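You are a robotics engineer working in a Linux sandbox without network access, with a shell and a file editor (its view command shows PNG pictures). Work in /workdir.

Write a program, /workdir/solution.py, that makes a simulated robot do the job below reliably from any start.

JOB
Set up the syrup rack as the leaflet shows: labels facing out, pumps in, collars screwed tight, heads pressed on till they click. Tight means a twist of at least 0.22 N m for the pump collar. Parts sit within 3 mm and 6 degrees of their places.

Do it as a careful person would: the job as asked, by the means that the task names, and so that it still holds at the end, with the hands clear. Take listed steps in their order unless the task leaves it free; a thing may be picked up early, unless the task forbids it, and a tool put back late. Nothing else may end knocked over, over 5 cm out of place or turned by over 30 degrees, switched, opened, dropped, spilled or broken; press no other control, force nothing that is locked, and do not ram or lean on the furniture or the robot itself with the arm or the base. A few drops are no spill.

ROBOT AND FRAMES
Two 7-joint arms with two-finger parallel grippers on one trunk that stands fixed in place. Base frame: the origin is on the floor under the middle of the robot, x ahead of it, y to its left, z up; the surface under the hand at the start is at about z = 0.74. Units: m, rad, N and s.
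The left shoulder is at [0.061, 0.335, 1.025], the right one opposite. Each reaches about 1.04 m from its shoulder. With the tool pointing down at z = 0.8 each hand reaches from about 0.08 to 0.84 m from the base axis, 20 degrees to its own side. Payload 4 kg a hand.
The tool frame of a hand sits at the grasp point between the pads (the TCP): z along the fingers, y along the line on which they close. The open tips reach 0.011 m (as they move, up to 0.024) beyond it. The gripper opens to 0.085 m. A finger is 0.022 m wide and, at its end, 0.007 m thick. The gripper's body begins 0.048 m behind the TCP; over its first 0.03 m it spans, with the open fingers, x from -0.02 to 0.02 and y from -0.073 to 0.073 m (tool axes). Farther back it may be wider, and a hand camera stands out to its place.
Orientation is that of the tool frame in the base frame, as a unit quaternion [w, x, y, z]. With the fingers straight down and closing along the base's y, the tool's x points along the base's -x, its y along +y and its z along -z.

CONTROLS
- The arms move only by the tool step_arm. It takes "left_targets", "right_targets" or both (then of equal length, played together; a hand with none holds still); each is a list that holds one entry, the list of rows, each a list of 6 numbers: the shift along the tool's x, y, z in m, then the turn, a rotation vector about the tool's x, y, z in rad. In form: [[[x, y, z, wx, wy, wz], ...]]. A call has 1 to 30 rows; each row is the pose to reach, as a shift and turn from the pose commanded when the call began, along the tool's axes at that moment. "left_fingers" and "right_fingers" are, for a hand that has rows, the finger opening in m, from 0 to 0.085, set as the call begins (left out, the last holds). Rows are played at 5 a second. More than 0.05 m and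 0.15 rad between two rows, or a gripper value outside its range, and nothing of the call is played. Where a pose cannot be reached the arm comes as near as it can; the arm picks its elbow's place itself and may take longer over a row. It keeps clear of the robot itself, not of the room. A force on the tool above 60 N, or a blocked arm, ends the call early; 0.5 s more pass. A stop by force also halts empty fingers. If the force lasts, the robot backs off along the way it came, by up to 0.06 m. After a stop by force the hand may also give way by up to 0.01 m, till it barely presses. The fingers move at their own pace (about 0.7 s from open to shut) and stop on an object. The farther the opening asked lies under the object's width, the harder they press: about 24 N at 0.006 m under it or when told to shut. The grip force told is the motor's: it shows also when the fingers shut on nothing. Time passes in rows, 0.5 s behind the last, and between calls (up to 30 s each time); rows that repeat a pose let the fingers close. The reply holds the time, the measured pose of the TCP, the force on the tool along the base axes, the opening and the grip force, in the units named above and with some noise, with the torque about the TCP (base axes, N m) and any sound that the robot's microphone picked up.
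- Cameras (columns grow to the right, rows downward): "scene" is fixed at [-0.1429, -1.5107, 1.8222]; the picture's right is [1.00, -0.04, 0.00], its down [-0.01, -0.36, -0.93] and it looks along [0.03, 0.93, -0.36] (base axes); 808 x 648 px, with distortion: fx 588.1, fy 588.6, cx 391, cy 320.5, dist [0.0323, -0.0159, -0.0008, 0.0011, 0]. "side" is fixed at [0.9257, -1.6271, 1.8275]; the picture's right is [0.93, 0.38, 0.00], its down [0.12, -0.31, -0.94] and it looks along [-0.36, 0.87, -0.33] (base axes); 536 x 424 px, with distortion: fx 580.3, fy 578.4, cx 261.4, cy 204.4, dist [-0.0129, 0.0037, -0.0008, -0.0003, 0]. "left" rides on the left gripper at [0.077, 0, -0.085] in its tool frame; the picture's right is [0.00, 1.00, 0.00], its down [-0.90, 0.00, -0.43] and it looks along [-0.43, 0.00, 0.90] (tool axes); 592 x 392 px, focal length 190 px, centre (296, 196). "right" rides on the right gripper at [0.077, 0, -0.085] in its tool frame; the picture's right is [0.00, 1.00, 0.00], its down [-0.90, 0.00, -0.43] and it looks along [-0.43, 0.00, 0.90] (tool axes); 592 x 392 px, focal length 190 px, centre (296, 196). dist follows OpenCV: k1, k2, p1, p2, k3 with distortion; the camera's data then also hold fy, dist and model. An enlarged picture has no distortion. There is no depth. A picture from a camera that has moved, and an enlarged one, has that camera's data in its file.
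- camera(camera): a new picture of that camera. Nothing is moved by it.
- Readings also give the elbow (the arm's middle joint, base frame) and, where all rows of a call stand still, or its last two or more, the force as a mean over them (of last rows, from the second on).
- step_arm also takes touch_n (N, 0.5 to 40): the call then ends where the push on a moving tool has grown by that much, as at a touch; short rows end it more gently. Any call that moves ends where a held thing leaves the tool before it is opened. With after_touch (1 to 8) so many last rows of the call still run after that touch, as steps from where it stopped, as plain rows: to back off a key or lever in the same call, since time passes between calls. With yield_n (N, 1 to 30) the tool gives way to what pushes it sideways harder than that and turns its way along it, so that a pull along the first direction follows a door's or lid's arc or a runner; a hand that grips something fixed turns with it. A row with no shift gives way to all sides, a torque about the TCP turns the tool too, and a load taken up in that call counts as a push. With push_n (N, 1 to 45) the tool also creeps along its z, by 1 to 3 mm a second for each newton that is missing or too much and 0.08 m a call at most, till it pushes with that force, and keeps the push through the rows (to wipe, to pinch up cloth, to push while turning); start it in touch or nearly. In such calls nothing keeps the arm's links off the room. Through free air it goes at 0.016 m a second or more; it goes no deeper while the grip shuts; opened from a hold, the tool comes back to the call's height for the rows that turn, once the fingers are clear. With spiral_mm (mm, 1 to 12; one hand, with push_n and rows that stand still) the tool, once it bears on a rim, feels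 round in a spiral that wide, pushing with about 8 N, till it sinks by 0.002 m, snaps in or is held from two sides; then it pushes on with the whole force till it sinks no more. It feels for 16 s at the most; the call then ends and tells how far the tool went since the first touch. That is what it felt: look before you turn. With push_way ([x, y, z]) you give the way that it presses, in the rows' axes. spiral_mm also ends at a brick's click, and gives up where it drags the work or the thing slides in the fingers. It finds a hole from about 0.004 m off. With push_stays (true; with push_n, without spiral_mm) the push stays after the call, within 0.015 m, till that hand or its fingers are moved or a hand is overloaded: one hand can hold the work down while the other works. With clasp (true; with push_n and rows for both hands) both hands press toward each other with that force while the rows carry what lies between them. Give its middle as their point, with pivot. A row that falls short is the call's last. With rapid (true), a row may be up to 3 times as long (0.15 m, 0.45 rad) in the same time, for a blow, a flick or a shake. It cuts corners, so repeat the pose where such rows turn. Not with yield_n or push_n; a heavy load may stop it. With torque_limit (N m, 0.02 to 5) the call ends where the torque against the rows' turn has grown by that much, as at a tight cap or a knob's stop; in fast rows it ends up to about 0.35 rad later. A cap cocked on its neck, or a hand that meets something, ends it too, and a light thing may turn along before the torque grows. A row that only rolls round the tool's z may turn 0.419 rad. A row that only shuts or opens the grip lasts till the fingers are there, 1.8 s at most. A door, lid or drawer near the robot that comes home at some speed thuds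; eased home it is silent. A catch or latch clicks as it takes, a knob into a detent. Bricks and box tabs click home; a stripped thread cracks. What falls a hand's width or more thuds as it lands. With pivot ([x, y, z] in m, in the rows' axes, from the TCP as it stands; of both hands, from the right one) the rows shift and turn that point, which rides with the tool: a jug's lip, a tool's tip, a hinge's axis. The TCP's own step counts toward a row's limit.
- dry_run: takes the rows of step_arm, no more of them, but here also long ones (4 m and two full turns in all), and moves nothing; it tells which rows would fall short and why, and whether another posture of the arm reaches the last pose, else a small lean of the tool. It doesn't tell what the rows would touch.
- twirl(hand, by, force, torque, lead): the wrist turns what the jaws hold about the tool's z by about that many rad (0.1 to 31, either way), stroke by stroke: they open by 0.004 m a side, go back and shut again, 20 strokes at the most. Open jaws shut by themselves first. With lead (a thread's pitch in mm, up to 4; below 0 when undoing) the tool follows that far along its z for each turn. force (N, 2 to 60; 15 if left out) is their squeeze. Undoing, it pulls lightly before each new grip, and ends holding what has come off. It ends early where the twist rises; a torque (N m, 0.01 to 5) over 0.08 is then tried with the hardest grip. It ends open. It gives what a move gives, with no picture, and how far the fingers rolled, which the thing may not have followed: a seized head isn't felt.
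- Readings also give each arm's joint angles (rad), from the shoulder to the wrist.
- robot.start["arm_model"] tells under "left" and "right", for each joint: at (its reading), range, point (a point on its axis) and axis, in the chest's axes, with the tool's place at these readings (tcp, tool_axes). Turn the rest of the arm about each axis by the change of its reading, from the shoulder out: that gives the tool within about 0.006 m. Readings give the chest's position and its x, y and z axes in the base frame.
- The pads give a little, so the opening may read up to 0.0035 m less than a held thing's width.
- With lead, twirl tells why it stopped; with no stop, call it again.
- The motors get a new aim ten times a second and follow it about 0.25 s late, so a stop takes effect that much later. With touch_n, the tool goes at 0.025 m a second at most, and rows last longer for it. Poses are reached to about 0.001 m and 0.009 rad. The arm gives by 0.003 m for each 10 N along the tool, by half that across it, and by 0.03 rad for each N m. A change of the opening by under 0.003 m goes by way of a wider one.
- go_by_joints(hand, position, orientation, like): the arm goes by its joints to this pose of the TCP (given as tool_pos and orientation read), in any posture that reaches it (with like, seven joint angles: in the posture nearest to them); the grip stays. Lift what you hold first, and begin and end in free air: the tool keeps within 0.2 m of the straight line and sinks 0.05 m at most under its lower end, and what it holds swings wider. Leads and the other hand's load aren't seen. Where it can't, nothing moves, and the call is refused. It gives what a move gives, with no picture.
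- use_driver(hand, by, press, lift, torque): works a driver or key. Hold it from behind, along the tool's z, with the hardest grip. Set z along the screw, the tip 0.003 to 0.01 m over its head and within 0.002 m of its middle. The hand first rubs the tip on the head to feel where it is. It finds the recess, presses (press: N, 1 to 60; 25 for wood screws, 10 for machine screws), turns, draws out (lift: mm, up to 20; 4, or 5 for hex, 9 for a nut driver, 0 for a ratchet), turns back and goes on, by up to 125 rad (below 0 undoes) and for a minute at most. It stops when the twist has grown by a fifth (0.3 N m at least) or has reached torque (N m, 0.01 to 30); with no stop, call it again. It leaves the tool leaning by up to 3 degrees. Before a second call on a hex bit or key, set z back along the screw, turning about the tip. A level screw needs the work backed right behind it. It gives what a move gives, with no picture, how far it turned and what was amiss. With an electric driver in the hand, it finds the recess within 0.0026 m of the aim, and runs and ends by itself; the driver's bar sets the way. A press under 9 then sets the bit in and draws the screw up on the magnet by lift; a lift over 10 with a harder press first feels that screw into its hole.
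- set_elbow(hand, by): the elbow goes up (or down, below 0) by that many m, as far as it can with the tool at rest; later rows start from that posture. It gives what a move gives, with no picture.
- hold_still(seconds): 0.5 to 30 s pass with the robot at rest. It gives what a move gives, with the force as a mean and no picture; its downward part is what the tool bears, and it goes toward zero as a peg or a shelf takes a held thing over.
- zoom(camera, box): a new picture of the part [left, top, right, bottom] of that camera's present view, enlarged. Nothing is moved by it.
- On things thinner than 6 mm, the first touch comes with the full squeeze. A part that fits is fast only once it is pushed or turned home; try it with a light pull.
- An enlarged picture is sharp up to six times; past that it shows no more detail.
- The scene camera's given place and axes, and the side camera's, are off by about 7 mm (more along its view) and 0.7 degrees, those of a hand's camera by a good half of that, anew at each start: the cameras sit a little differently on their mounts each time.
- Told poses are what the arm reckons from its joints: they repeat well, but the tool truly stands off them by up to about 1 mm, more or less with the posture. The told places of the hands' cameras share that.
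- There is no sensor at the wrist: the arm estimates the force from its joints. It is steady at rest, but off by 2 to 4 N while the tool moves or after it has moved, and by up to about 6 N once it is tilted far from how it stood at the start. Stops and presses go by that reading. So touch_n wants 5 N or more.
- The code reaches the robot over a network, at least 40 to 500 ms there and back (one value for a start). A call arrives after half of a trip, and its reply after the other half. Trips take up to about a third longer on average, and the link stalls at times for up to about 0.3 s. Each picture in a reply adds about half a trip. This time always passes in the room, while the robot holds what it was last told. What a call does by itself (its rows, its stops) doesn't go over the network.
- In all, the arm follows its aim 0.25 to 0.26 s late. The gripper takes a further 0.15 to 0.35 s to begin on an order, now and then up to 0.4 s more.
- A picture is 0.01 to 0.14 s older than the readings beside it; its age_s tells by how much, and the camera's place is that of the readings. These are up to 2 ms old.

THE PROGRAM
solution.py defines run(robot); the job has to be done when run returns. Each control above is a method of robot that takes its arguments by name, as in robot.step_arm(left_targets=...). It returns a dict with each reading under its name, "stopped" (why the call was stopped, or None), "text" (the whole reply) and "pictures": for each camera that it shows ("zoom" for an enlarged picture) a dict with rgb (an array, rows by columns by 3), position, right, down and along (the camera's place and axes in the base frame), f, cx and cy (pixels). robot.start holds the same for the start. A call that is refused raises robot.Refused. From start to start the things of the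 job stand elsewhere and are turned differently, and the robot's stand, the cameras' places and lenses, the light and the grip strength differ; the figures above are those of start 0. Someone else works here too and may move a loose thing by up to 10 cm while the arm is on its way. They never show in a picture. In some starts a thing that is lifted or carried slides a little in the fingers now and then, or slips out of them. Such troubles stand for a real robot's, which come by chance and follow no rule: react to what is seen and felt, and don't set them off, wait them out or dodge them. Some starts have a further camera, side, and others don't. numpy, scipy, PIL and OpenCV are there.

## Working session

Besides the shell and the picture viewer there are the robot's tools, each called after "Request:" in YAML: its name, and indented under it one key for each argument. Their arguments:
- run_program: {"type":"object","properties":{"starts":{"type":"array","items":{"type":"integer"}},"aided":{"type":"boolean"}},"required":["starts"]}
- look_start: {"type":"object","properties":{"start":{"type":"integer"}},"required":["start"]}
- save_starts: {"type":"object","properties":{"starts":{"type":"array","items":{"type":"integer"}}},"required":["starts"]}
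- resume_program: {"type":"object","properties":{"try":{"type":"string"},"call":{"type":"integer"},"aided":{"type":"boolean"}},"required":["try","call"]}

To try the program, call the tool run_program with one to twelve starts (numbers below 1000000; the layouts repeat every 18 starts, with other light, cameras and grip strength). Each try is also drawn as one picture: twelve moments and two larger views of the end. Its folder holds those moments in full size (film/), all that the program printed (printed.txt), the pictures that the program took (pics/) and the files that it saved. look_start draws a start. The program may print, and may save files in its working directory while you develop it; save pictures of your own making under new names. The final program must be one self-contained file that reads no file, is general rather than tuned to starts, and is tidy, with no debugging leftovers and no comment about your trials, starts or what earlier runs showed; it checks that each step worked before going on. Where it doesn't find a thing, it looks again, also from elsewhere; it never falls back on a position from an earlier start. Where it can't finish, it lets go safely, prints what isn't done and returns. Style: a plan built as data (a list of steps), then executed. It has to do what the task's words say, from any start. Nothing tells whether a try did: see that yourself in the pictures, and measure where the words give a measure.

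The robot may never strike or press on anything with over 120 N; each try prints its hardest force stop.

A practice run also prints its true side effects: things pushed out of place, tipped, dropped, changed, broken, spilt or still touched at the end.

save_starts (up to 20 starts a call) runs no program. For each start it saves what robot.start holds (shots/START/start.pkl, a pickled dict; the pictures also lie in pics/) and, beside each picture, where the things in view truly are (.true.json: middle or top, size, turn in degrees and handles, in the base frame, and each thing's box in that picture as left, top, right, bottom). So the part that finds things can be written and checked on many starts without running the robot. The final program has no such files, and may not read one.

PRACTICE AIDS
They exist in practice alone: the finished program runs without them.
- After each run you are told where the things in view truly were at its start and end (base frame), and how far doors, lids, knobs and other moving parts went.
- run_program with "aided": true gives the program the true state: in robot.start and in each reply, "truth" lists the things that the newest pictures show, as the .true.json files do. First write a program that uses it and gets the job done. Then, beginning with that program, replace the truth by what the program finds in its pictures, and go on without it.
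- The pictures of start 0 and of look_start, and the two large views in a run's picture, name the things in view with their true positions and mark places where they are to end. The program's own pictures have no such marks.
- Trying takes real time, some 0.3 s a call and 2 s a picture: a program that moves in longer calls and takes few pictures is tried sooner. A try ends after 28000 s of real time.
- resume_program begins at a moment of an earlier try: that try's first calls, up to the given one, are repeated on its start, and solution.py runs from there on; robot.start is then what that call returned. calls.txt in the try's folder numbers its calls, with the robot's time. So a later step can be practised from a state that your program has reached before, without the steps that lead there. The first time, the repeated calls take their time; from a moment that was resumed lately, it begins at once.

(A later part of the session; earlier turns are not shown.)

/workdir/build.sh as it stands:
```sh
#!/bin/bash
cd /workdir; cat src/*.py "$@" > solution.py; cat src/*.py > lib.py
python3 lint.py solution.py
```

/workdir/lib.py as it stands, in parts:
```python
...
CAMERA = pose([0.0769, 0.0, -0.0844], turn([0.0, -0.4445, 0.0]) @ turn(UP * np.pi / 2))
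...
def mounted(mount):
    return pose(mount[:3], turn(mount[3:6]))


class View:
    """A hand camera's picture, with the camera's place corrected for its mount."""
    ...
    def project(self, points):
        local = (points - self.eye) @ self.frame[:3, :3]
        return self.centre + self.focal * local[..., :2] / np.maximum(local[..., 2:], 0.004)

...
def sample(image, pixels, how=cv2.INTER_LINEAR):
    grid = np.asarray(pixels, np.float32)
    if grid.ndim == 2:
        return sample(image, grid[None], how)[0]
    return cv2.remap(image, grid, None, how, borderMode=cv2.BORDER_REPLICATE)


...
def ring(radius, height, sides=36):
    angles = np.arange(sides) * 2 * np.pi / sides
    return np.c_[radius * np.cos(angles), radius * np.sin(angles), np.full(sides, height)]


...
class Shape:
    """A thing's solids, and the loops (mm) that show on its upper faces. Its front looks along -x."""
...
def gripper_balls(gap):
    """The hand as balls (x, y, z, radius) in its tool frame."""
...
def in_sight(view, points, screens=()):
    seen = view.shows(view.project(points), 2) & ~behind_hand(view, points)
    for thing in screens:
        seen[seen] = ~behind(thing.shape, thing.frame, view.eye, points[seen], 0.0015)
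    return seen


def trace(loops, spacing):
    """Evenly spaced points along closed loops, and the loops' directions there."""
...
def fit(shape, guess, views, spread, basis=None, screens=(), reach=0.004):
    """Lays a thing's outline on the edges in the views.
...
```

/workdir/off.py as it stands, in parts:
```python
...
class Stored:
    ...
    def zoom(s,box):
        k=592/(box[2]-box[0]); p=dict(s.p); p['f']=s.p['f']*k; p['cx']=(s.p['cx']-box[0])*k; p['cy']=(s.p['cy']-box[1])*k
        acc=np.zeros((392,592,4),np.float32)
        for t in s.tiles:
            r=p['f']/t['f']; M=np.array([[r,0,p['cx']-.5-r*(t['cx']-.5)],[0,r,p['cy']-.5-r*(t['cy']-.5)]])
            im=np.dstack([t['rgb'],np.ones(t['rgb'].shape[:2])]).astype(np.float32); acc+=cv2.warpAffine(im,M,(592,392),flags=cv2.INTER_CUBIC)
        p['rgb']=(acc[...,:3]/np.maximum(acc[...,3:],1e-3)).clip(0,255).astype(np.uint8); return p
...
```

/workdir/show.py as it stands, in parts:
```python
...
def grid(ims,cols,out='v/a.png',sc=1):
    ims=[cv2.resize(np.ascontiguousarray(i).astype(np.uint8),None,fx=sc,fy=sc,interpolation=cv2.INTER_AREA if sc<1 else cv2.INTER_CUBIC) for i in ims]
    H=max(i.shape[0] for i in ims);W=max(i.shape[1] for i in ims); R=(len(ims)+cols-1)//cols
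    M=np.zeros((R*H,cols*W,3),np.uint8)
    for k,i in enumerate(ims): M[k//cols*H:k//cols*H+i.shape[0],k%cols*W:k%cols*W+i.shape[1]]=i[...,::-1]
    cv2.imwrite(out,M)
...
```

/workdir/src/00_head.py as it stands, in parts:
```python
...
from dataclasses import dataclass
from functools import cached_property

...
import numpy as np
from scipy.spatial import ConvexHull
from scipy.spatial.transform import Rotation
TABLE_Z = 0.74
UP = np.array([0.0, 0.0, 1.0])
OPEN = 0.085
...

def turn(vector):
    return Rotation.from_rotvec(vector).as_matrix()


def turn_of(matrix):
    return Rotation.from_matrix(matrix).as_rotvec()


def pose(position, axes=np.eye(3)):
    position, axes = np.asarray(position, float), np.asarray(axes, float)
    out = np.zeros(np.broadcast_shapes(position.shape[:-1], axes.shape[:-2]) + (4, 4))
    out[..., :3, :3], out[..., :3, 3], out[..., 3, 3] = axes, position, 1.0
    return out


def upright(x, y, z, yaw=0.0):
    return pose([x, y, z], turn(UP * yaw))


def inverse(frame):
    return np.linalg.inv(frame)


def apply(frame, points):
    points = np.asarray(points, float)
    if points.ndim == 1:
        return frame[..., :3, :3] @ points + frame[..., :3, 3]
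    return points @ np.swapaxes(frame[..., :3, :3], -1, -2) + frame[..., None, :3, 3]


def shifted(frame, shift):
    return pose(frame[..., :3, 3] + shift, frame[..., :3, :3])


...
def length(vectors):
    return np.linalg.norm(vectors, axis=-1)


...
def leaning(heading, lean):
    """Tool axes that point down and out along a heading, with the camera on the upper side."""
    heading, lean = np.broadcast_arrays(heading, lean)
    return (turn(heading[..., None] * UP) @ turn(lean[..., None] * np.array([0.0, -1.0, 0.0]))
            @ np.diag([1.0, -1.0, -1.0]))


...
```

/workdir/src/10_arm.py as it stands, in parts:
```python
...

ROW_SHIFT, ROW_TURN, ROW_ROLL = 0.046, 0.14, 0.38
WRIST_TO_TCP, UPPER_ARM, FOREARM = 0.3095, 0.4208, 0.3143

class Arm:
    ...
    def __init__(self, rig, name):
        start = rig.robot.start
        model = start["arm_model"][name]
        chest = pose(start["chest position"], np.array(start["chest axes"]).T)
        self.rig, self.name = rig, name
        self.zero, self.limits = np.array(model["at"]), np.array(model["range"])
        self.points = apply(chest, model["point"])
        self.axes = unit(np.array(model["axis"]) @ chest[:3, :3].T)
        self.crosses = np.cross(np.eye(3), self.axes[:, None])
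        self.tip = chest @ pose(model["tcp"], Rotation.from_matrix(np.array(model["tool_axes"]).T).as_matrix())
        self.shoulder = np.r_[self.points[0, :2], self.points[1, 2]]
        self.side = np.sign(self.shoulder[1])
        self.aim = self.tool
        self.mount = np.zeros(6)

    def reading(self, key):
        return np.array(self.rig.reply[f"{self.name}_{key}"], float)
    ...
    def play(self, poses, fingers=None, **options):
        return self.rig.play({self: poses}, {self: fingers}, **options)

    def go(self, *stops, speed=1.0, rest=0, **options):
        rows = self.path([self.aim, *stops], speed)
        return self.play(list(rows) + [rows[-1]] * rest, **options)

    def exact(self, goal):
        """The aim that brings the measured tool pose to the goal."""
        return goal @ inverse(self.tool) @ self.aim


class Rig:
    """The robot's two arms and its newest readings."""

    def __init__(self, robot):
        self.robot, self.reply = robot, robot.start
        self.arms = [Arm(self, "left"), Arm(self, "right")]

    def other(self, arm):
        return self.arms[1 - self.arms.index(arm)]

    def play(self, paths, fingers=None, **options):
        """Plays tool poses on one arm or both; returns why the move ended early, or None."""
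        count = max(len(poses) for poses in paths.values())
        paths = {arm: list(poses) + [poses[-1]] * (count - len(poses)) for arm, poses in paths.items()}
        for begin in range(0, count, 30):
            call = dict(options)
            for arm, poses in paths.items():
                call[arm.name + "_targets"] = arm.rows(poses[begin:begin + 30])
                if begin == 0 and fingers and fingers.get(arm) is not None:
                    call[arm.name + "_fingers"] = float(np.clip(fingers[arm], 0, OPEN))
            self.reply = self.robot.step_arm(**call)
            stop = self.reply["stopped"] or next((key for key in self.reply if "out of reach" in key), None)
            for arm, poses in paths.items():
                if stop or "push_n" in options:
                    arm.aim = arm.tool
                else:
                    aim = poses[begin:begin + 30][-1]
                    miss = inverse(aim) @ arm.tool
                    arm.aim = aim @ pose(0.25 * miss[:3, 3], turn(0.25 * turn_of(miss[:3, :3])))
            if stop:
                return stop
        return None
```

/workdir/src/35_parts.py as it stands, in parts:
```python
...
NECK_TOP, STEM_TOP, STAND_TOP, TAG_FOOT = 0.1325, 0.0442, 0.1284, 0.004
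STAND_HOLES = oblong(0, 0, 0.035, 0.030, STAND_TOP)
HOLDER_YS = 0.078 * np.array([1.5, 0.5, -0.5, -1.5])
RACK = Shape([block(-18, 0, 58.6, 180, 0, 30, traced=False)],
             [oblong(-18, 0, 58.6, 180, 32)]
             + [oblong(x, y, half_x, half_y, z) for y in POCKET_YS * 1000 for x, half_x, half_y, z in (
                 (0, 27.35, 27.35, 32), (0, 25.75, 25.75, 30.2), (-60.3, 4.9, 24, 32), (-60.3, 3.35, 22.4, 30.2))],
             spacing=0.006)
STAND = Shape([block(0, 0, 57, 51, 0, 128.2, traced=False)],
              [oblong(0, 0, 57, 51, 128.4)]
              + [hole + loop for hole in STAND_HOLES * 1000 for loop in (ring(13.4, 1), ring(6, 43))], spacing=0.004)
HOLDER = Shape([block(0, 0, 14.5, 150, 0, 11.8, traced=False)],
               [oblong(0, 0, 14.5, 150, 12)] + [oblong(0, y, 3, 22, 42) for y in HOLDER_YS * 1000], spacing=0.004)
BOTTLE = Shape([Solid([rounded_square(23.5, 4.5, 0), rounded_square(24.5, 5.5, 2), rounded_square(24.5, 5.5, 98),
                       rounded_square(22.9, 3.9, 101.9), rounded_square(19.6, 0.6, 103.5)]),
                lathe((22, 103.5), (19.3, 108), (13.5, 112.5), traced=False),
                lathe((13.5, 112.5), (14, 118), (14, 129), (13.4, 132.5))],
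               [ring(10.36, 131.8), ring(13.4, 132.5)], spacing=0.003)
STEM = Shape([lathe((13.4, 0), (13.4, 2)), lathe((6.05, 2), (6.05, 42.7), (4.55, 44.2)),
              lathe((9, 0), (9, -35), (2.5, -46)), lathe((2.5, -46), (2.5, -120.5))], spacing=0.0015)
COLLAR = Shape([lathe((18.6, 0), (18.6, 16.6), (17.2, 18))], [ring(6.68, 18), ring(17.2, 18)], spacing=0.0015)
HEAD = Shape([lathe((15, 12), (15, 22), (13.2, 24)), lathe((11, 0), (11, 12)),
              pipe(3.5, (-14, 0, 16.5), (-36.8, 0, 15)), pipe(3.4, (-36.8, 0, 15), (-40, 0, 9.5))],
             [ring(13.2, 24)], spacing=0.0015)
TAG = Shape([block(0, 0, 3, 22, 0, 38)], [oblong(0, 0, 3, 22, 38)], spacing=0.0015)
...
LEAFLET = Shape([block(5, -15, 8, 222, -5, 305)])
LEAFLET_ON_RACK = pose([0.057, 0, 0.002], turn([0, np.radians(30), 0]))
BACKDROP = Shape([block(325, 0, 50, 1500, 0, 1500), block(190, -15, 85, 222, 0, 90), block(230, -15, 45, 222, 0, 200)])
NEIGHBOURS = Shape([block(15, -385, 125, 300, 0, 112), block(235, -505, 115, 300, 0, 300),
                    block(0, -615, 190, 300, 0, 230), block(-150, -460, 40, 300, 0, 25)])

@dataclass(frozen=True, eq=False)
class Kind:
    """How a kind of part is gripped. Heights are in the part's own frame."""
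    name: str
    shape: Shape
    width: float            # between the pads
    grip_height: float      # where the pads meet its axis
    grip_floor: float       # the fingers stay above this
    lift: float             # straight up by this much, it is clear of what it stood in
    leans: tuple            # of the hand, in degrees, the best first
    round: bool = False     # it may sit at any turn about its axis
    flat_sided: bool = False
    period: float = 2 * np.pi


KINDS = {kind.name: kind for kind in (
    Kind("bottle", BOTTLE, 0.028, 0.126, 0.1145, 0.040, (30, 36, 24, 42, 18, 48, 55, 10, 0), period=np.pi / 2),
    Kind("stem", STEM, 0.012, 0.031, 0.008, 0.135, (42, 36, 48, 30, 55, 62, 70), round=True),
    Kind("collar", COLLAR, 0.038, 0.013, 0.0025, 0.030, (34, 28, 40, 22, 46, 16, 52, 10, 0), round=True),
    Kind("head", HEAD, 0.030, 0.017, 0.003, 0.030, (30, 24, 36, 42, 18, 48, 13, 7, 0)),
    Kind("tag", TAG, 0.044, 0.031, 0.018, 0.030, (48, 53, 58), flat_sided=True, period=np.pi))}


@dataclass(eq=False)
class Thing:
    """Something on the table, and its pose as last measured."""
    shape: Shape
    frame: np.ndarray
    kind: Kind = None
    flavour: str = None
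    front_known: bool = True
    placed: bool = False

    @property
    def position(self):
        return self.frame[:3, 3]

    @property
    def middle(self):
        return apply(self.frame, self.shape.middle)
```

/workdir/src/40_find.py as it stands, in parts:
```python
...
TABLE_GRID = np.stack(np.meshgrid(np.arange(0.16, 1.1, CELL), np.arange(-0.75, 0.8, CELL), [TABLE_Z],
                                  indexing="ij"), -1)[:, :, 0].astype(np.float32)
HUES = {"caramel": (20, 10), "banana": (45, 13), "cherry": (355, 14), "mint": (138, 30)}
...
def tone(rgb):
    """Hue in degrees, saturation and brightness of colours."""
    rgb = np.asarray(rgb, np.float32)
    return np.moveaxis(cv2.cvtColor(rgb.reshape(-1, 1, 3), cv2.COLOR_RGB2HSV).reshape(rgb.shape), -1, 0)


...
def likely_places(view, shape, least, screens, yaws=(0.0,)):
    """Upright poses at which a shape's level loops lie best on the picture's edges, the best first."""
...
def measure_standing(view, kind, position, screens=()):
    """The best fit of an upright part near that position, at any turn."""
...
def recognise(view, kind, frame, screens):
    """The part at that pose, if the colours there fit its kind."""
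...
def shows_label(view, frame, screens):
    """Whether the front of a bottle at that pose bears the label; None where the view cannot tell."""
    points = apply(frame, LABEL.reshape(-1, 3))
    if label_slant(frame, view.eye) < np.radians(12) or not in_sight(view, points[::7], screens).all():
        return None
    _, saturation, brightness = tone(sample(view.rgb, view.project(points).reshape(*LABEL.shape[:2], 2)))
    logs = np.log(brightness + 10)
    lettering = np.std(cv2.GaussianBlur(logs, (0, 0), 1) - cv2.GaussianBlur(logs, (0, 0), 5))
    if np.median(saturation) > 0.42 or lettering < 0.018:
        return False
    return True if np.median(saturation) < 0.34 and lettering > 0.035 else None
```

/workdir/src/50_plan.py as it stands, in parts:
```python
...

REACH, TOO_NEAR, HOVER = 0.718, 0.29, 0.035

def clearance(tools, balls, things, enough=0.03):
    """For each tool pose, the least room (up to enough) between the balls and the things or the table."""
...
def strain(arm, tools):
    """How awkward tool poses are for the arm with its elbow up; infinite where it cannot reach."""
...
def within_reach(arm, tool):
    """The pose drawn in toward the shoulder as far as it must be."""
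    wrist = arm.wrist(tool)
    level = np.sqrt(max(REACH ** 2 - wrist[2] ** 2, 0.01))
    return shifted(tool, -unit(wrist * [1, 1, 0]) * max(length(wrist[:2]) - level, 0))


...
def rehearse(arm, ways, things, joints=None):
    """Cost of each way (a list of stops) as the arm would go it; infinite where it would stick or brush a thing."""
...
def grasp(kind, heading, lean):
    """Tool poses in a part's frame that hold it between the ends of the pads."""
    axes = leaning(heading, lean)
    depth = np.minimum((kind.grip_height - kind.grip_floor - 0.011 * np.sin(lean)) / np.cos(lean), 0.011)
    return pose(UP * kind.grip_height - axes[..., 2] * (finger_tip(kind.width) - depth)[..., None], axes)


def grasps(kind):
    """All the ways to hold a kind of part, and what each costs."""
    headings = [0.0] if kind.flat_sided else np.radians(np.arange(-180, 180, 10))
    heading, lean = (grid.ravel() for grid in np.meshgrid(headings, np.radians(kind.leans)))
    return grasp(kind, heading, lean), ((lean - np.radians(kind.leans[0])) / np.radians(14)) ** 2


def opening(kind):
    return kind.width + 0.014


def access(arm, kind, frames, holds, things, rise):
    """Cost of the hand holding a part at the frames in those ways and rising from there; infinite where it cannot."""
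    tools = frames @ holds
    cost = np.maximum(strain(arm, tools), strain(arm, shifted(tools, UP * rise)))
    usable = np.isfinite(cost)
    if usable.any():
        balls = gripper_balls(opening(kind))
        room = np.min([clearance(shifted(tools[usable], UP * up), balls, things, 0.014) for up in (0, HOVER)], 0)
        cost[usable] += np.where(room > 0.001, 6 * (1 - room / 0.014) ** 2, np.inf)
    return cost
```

```bash
cd /workdir && sed -i 's/np.median(saturation) < 0.34 and lettering > 0.035/np.median(saturation) < 0.3 and lettering > 0.035/' src/40_find.py && python3 - <<'EOF'
s=open('src/35_parts.py').read()
a=s.index('@dataclass(frozen=True, eq=False)\nclass Kind')
s=s[:a]+'''@dataclass(frozen=True, eq=False)
class Kind:
    """How a kind of part looks, is gripped and goes in. Heights are in the part's own frame."""
    name: str
    shape: Shape
    colour: str
    width: float            # between the pads
    grip_height: float      # where the pads meet its axis
    grip_floor: float       # the fingers stay above this
    lift: float             # straight up by this much, it is clear of what it stood in
    depth: float            # it goes this far into or onto its seat before it bears
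    standoff: float         # held back by this much, it leaves its seat in view
    period: float           # its outline repeats after this turn; 0 if it is round
    leans: tuple            # of the hand, in degrees, the best first

    @property
    def round(self):
        return self.period == 0


KINDS = {kind.name: kind for kind in (
    Kind("bottle", BOTTLE, "flavour", width=0.028, grip_height=0.126, grip_floor=0.1145, lift=0.040, depth=0.026,
         standoff=0.0, period=np.pi / 2, leans=(30, 36, 24, 42, 18, 48, 55, 10, 0)),
    Kind("stem", STEM, "white", width=0.012, grip_height=0.031, grip_floor=0.008, lift=0.133, depth=0.1205,
         standoff=0.045, period=0, leans=(42, 36, 48, 30, 55, 62, 70)),
    Kind("collar", COLLAR, "brass", width=0.0375, grip_height=0.013, grip_floor=0.0025, lift=0.030, depth=0.0507,
         standoff=0.035, period=0, leans=(32, 27, 38, 22, 44, 16, 50, 8, 0)),
    Kind("head", HEAD, "black", width=0.030, grip_height=0.017, grip_floor=0.003, lift=0.030, depth=0.005,
         standoff=0.032, period=2 * np.pi, leans=(30, 24, 36, 42, 18, 48, 13, 7, 0)),
    Kind("tag", TAG, "flavour", width=0.044, grip_height=0.031, grip_floor=0.018, lift=0.030, depth=0.013,
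         standoff=0.02, period=np.pi, leans=(48, 53, 43, 58)))}


@dataclass(eq=False)
class Thing:
    """Something on the table, and its pose as last measured."""
    shape: Shape
    frame: np.ndarray
    kind: Kind = None
    flavour: str = None
    label_votes: np.ndarray = None      # of a bottle, for each side from its front on

    @property
    def position(self):
        return self.frame[:3, 3]

    @property
    def middle(self):
        return apply(self.frame, self.shape.middle)
'''
open('src/35_parts.py','w').write(s)

s=open('src/50_plan.py').read()
a=s.index('def grasps(kind):')
s=s[:a]+'''def opening(kind):
    return kind.width + 0.014


@cache
def grasps(kind):
    """All the ways to hold a kind of part, by lean and heading, and what each costs."""
    heading, lean = np.meshgrid(HEADINGS, np.radians(kind.leans))
    holds, cost = grasp(kind, heading, lean), ((lean - lean[0]) / np.radians(14)) ** 2
    if kind.shape is TAG:
        cost[:, HEADINGS != 0] = np.inf
    if kind.shape is HEAD:
        place = upright(0, 0, TABLE_Z + 0.1)
        spout = Thing(Shape(HEAD.solids[2:]), place)
        room = clearance(place @ holds, gripper_balls(kind.width), [spout], 0.008)
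        cost += np.where(room > 0.0015, 1.5 * (1 - room / 0.008) ** 2, np.inf)
    return holds, cost


def access(arm, kind, frames, holds, things, rise):
    """Cost of the hand holding a part at the frames in those ways and rising from there; infinite where it cannot."""
    tools = frames @ holds
    cost = np.maximum(strain(arm, tools), strain(arm, shifted(tools, UP * rise)))
    usable = np.isfinite(cost)
    if usable.any():
        balls = gripper_balls(opening(kind))
        room = np.min([clearance(shifted(tools[usable], UP * up), balls, things, 0.014) for up in (0, HOVER)], 0)
        cost[usable] += np.where(room > 0.001, 6 * (1 - room / 0.014) ** 2, np.inf)
    return cost


def sweep(costs):
    """First and last index of the widest easy run of headings, for the strokes that turn a collar."""
    easy = costs < costs.min() + 1.8
    runs = [(first, last) for first in np.flatnonzero(easy) for last in range(first, min(first + 14, len(costs)))
            if easy[first:last + 1].all()]
    return max(runs, key=lambda run: run[1] - run[0] - 0.3 * costs[run[0]:run[1] + 1].max(), default=(0, 0))


@dataclass
class Leg:
    """One carry of a part by one hand: to its seat, or to a spot where it can be taken anew."""
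    cost: float
    arm: Arm
    part: Thing
    hold: np.ndarray
    target: np.ndarray
    final: bool


def taking_costs(arm, part, things):
    holds, cost = grasps(part.kind)
    return cost + access(arm, part.kind, part.frame, holds, things, max(part.kind.lift, HOVER))


def seating_costs(arm, kind, seat, things):
    cost = access(arm, kind, seat, grasps(kind)[0], things, max(kind.depth + ABOVE_SEAT, HOVER))
    if kind.shape is COLLAR:
        for row in cost:
            first, last = sweep(row)
            row[:first] = row[last + 1:] = np.inf
            row += 40 / (last - first) - 0.03 * (np.arange(len(row)) - last) if last > first + 2 else np.inf
    return cost


def best_leg(legs, things):
    """The cheapest of the legs once the arms' joints are taken into account; None if none can be gone."""
    for arm in {leg.arm for leg in legs}:
        own, ways = [leg for leg in legs if leg.arm is arm], []
        for leg in own:
            take, put = leg.part.frame @ leg.hold, leg.target @ leg.hold
            height = max(take[2, 3], put[2, 3]) + max(leg.part.kind.lift, 0.06)
            over_take, over_put = (within_reach(arm, shifted(end, UP * (height - end[2, 3]))) for end in (take, put))
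            ways.append([arm.aim, over_take, take, over_take, over_put, put])
        for leg, cost in zip(own, rehearse(arm, ways, things)):
            leg.cost += cost
    return min((leg for leg in legs if np.isfinite(leg.cost)), key=lambda leg: leg.cost, default=None)


def cheapest(costs, count=16):
    order = np.argsort(costs, axis=None)[:np.isfinite(costs).sum()]
    picks = order[np.unique(np.geomspace(1, min(len(order), 150), count).round().astype(int)) - 1] if len(order) else order
    return zip(*np.unravel_index(picks, costs.shape))


def direct_leg(arms, part, seat, things):
    """The best way to bring a part to its seat in one carry."""
    legs, holds = [], grasps(part.kind)[0]
    turns = HEADINGS[None] - HEADINGS[:, None]
    for arm in arms:
        costs = (taking_costs(arm, part, things)[:, :, None] + seating_costs(arm, part.kind, seat, things)[:, None]
                 + (0.3 * abs(turns) if part.kind.round else np.where(turns == 0, 0, np.inf)))
        legs += [Leg(costs[lean, take, put], arm, part, holds[lean, take], seat @ upright(0, 0, 0, turns[take, put]), True)
                 for lean, take, put in cheapest(costs)]
    return best_leg(legs, things)


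def staging_leg(arms, part, seats, spots, things, later_things):
    """The best way to set a part down at one of the spots, turned so that it can go on to any of the seats."""
    holds, base = grasps(part.kind)
    first, onward = {}, []
    for arm in arms:
        rests = [access(arm, part.kind, pose(spots)[:, None, None], holds, around, part.kind.lift)
                 for around in ([things] if later_things is things else [things, later_things])]
        now, later = (np.stack([np.roll(rest, -k, -1) for k in range(len(HEADINGS))], 1) for rest in (rests[0], rests[-1]))
        first[arm] = now + taking_costs(arm, part, things)
        onward.append([(later + base + seating_costs(arm, part.kind, seat, later_things)).min((2, 3)) for seat in seats])
    onward = np.minimum(np.min(onward, (0, 1)), 40)
    legs = []
    for arm, costs in first.items():
        costs = costs + onward[:, :, None, None]
        ways = costs.reshape(-1, *base.shape)
        for lean, take in cheapest(ways.min(0)):
            spot, k = np.unravel_index(ways[:, lean, take].argmin(), onward.shape)
            target = upright(*spots[spot], k * 2 * np.pi / len(HEADINGS))
            legs.append(Leg(costs[spot, k, lean, take], arm, part, holds[lean, take], target, False))
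    return best_leg(legs, things)


def vantages(arm, point, things):
    """Free tool poses from which the arm's camera sees a point from aside, and what each costs."""
    bearing = np.arctan2(*(point - arm.shoulder)[1::-1])
    side, away, heading, lean = (grid.ravel() for grid in np.meshgrid(
        np.radians(np.arange(0, 360, 20)), [0.12, 0.17, 0.23], bearing + np.radians([-50, -25, 0, 25, 50]),
        np.radians([5, 25, 45, 60])))
    axes = leaning(heading, lean)
    eyes = np.c_[point[0] + away * np.cos(side), point[1] + away * np.sin(side), np.full(len(side), TABLE_Z + 0.31)]
    tools = pose(eyes - axes @ CAMERA[:3, 3], axes)
    x, y, z = apply(inverse(tools @ CAMERA), point).T
    cost = strain(arm, tools) + 3 * length(tools[:, :3, 3] - arm.aim[:3, 3]) + length(axes[:, :, 0] - arm.aim[:3, 0])
    usable = (abs(x) < 1.1 * z) & (y > -0.7 * z) & (y < 0.05 * z) & np.isfinite(cost)
    usable[usable] = clearance(tools[usable], gripper_balls(OPEN), things) > 0.018
    return tools[usable], cost[usable]
'''
s=s.replace("REACH, TOO_NEAR, HOVER = 0.718, 0.29, 0.035","REACH, TOO_NEAR, HOVER, ABOVE_SEAT = 0.718, 0.29, 0.035, 0.008\nHEADINGS = np.radians(np.arange(-180, 180, 10))")
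open('src/50_plan.py','w').write(s)
s=open('src/00_head.py').read().replace("import cached_property","import cache, cached_property").replace("import ConvexHull","import ConvexHull, Delaunay")
s=s.replace('''def turn(vector):
    return Rotation.from_rotvec(vector).as_matrix()''','''def turn(vector):
    vector = np.asarray(vector, float)
    return Rotation.from_rotvec(vector.reshape(-1, 3)).as_matrix().reshape(vector.shape + (3,))''')
open('src/00_head.py','w').write(s)

s=open('src/10_arm.py').read()
s=s.replace('''        self.mount = np.zeros(6)
''','''        self.mount = np.zeros(6)
        self.home = pose([0.36, 0.57 * self.side, TABLE_Z + 0.36], leaning(0.5 * self.side, 0.3))
''')
s=s.replace('''        return goal @ inverse(self.tool) @ self.aim
''','''        return goal @ inverse(self.tool) @ self.aim

    def settle(self, goal):
        """Brings the measured tool pose closely to a goal nearby."""
        for _ in range(3):
            stop = self.go(self.exact(goal), speed=0.4, rest=1)
            miss = inverse(goal) @ self.tool
            if stop or length(miss[:3, 3]) < 0.0006 and length(turn_of(miss[:3, :3])) < 0.007:
                break
        return stop

    def set_fingers(self, gap):
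        return self.play([self.aim], gap)

    def go_by_joints(self, goal):
        """Goes to a pose in the posture with the elbow up; tells whether that could be done."""
        quaternion = np.roll(Rotation.from_matrix(goal[:3, :3]).as_quat(), 1)
        try:
            self.rig.reply = self.rig.robot.go_by_joints(hand=self.name, position=goal[:3, 3].tolist(),
                                                         orientation=quaternion.tolist(), like=ELBOW_UP)
        except self.rig.robot.Refused:
            return False
        self.aim = self.tool
        return length(self.aim[:3, 3] - goal[:3, 3]) < 0.01

    def picture(self):
        return self.rig.robot.camera(camera=self.name)["pictures"][self.name]

    def look(self, point=None, span=None):
        """The hand camera's whole view, or the part that reaches as far as the span around a point."""
        if point is None:
            return View(self.picture(), self.mount, self.gap)
        whole = self.rig.robot.start["pictures"][self.name]
        full = np.array(np.shape(whole["rgb"])[1::-1])
        local = apply(inverse(self.tool @ CAMERA @ mounted(self.mount)), point)
        scale = whole["f"] / max(local[2], 0.02)
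        size = (full * np.clip(2 * span * scale / full[1], 0.18, 0.9)).astype(int)
        corner = np.clip((full - size) / 2 + scale * local[:2], 0, full - size).astype(int)
        reply = self.rig.robot.zoom(camera=self.name, box=np.r_[corner, corner + size].tolist())
        return View(reply["pictures"]["zoom"], self.mount, self.gap)
''')
s=s.replace("ROW_SHIFT, ROW_TURN, ROW_ROLL = 0.046, 0.14, 0.38\n","ROW_SHIFT, ROW_TURN = 0.046, 0.14\nELBOW_UP = [0.0, 0.0, 0.0, 1.8, 0.0, 0.9, 0.0]\n")
s=s.replace("        self.robot, self.reply = robot, robot.start\n","        self.robot, self.reply, self.sounds = robot, robot.start, []\n")
s=s.replace('''            stop = self.reply["stopped"] or''','''            self.sounds.append(str(self.reply.get("heard", "")))
            stop = self.reply["stopped"] or''')
open('src/10_arm.py','w').write(s)
EOF
cat > src/60_scene.py <<'EOF'

# ---------------------------------------------------------------------------- the table

FIXTURES = {"rack": (RACK, 0.6), "stand": (STAND, 0.33), "holder": (HOLDER, 0.4)}
ON_TABLE = np.array([0.003, 0.003, 0, 0, 0, 0.04])
PART_COUNT = 4


class Scene:
    """What is known about the things on the table."""

    def __init__(self):
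        self.fixtures, self.zones, self.parts = {}, [], []
        self.seated = {}            # part for each kind and pocket
        self.overviews, self.ground = [], []

    def screens(self, *without):
        return [thing for thing in [*self.fixtures.values(), *self.parts] if thing not in without]

    def obstacles(self, *without):
        return self.screens(*without) + self.zones

    def loose(self, kind, flavour=None):
        return [part for part in self.parts if part.kind is kind and part not in self.seated.values()
                and (flavour is None or part.flavour == flavour)]

    def lacks(self, kind):
        return sum(part.kind is kind for part in self.parts) < PART_COUNT

    def forget(self, part):
        self.parts = [other for other in self.parts if other is not part]
        self.seated = {key: other for key, other in self.seated.items() if other is not part}

    def take_in(self, arm):
        """Adds what the arm's camera shows of the things not yet known."""
        view = arm.look()
        self.overviews = [view, *self.overviews[:5]]
        for name in FIXTURES:
            if name not in self.fixtures and (name == "rack" or "rack" in self.fixtures):
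                self.find_fixture(arm, view, name)
        if "rack" in self.fixtures:
            for name in ("bottle", "collar", "head") if "stand" in self.fixtures else ("bottle",):
                self.find_standing(arm, view, KINDS[name])
        for bottle in self.loose(KINDS["bottle"]):
            if not label_known(bottle) and in_sight(view, bottle.middle[None])[0]:
                self.read_label(arm, bottle)

    def find_fixture(self, arm, view, name):
        shape, least = FIXTURES[name]
        for guess in likely_places(view, shape, least, self.screens(), np.radians(np.arange(-12, 13, 3)))[:3]:
            close = arm.look(apply(guess, shape.loops[0].mean(0)), 0.8 * shape.radius)
            frame, match = fit(shape, guess, [close], ON_TABLE * 0.7, screens=self.screens(), reach=0.006)
            whole = in_sight(close, apply(frame, trace(shape.loops, 0.01)[0]), self.screens()).mean() > 0.8
            if whole and match > 0.5 + 0.3 * least and self.furnish(name, frame, close):
                self.fixtures[name] = Thing(shape, frame)
                self.ground += list(apply(frame, shape.corners))
                return

    def furnish(self, name, frame, view):
        """Adds what stands in or by a fixture; tells whether the view bears the fixture out."""
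        if name == "rack":
            self.fixtures["leaflet"] = Thing(LEAFLET, frame @ LEAFLET_ON_RACK)
            self.zones.append(Thing(BACKDROP, frame))
        elif name == "stand":
            self.parts += [Thing(STEM, frame @ pose(hole), KINDS["stem"]) for hole in STAND_HOLES]
            self.zones.append(Thing(NEIGHBOURS, frame))
        else:
            tags = [recognise(view, KINDS["tag"], frame @ upright(0, y, TAG_FOOT), self.screens()) for y in HOLDER_YS]
            if {tag and tag.flavour for tag in tags} != set(HUES):
                return False
            self.parts += tags
        return True

    def find_standing(self, arm, view, kind):
        for guess in likely_places(view, kind.shape, 0.45, self.screens()) if self.lacks(kind) else []:
            free = clearance(guess, np.array([[0, 0, 0.012, 0.001]]), self.obstacles()) > 0.005
            if not (self.lacks(kind) and free and recognise(view, kind, guess, self.screens())):
                continue
            close = arm.look(apply(guess, kind.shape.middle), kind.shape.radius + 0.015)
            frame, match = measure_standing(close, kind, guess[:3, 3], self.screens())
            part = recognise(close, kind, frame, self.screens())
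            if part and match > 0.62:
                self.add(part)

    def add(self, part):
        if part.flavour:
            for stale in self.loose(part.kind, part.flavour):
                self.forget(stale)
        if part.shape is BOTTLE:
            part.label_votes = np.zeros(4)
        self.parts.append(part)
        self.ground.append(part.position)

    def read_label(self, arm, bottle):
        """Looks at a bottle's sides and turns its frame so that the likeliest label side is its front."""
        view, screens = arm.look(bottle.middle, 0.085), self.screens(bottle)
        frame, match = fit(BOTTLE, bottle.frame, [view], ON_TABLE, screens=screens, reach=0.008)
        if match < 0.5:
            return False
        sides = [frame @ upright(0, 0, 0, k * np.pi / 2) for k in range(4)]
        bottle.label_votes += [{True: 1, None: 0, False: -1}[shows_label(view, side, screens)] for side in sides]
        front = bottle.label_votes.argmax()
        bottle.frame, bottle.label_votes = sides[front], np.roll(bottle.label_votes, -front)
        return True

    def bare_spots(self, part):
        """Places between the known things where the pictures show bare table, the roomiest first."""
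        spots = TABLE_GRID[::10, ::10].reshape(-1, 3).astype(float)
        spots = spots[Delaunay(np.array(self.ground)[:, :2]).find_simplex(spots[:, :2]) >= 0]
        room = clearance(pose(spots), np.array([[0, 0, 0.004, 0.001]]), self.obstacles(part), 0.09)
        radius = length(part.shape.corners[:, :2]).max() + 0.008
        chosen = []
        for spot in spots[np.argsort(-room)[:(room > radius).sum()]]:
            if all(length(spot - other) > 0.05 for other in chosen) and (
                    length(spot - part.position) < 0.02 or any(looks_bare(view, spot, radius) for view in self.overviews)):
                chosen.append(spot)
        return np.array(chosen[:24])


def label_known(bottle):
    votes = bottle.label_votes
    return votes[0] >= 0 and votes[0] > votes[1:].max()

EOF
cat >> src/40_find.py <<'EOF'


def looks_bare(view, spot, radius):
    points = spot + np.concatenate([ring(radius * share, 0, 24) for share in (0.15, 0.45, 0.75, 1.0)])
    if not in_sight(view, points).all():
        return False
    _, saturation, brightness = tone(sample(view.rgb, view.project(points)))
    return saturation.max() < 0.25 and brightness.min() > 0.62 * brightness.max()

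EOF
./build.sh
```

```text
(no output)
```

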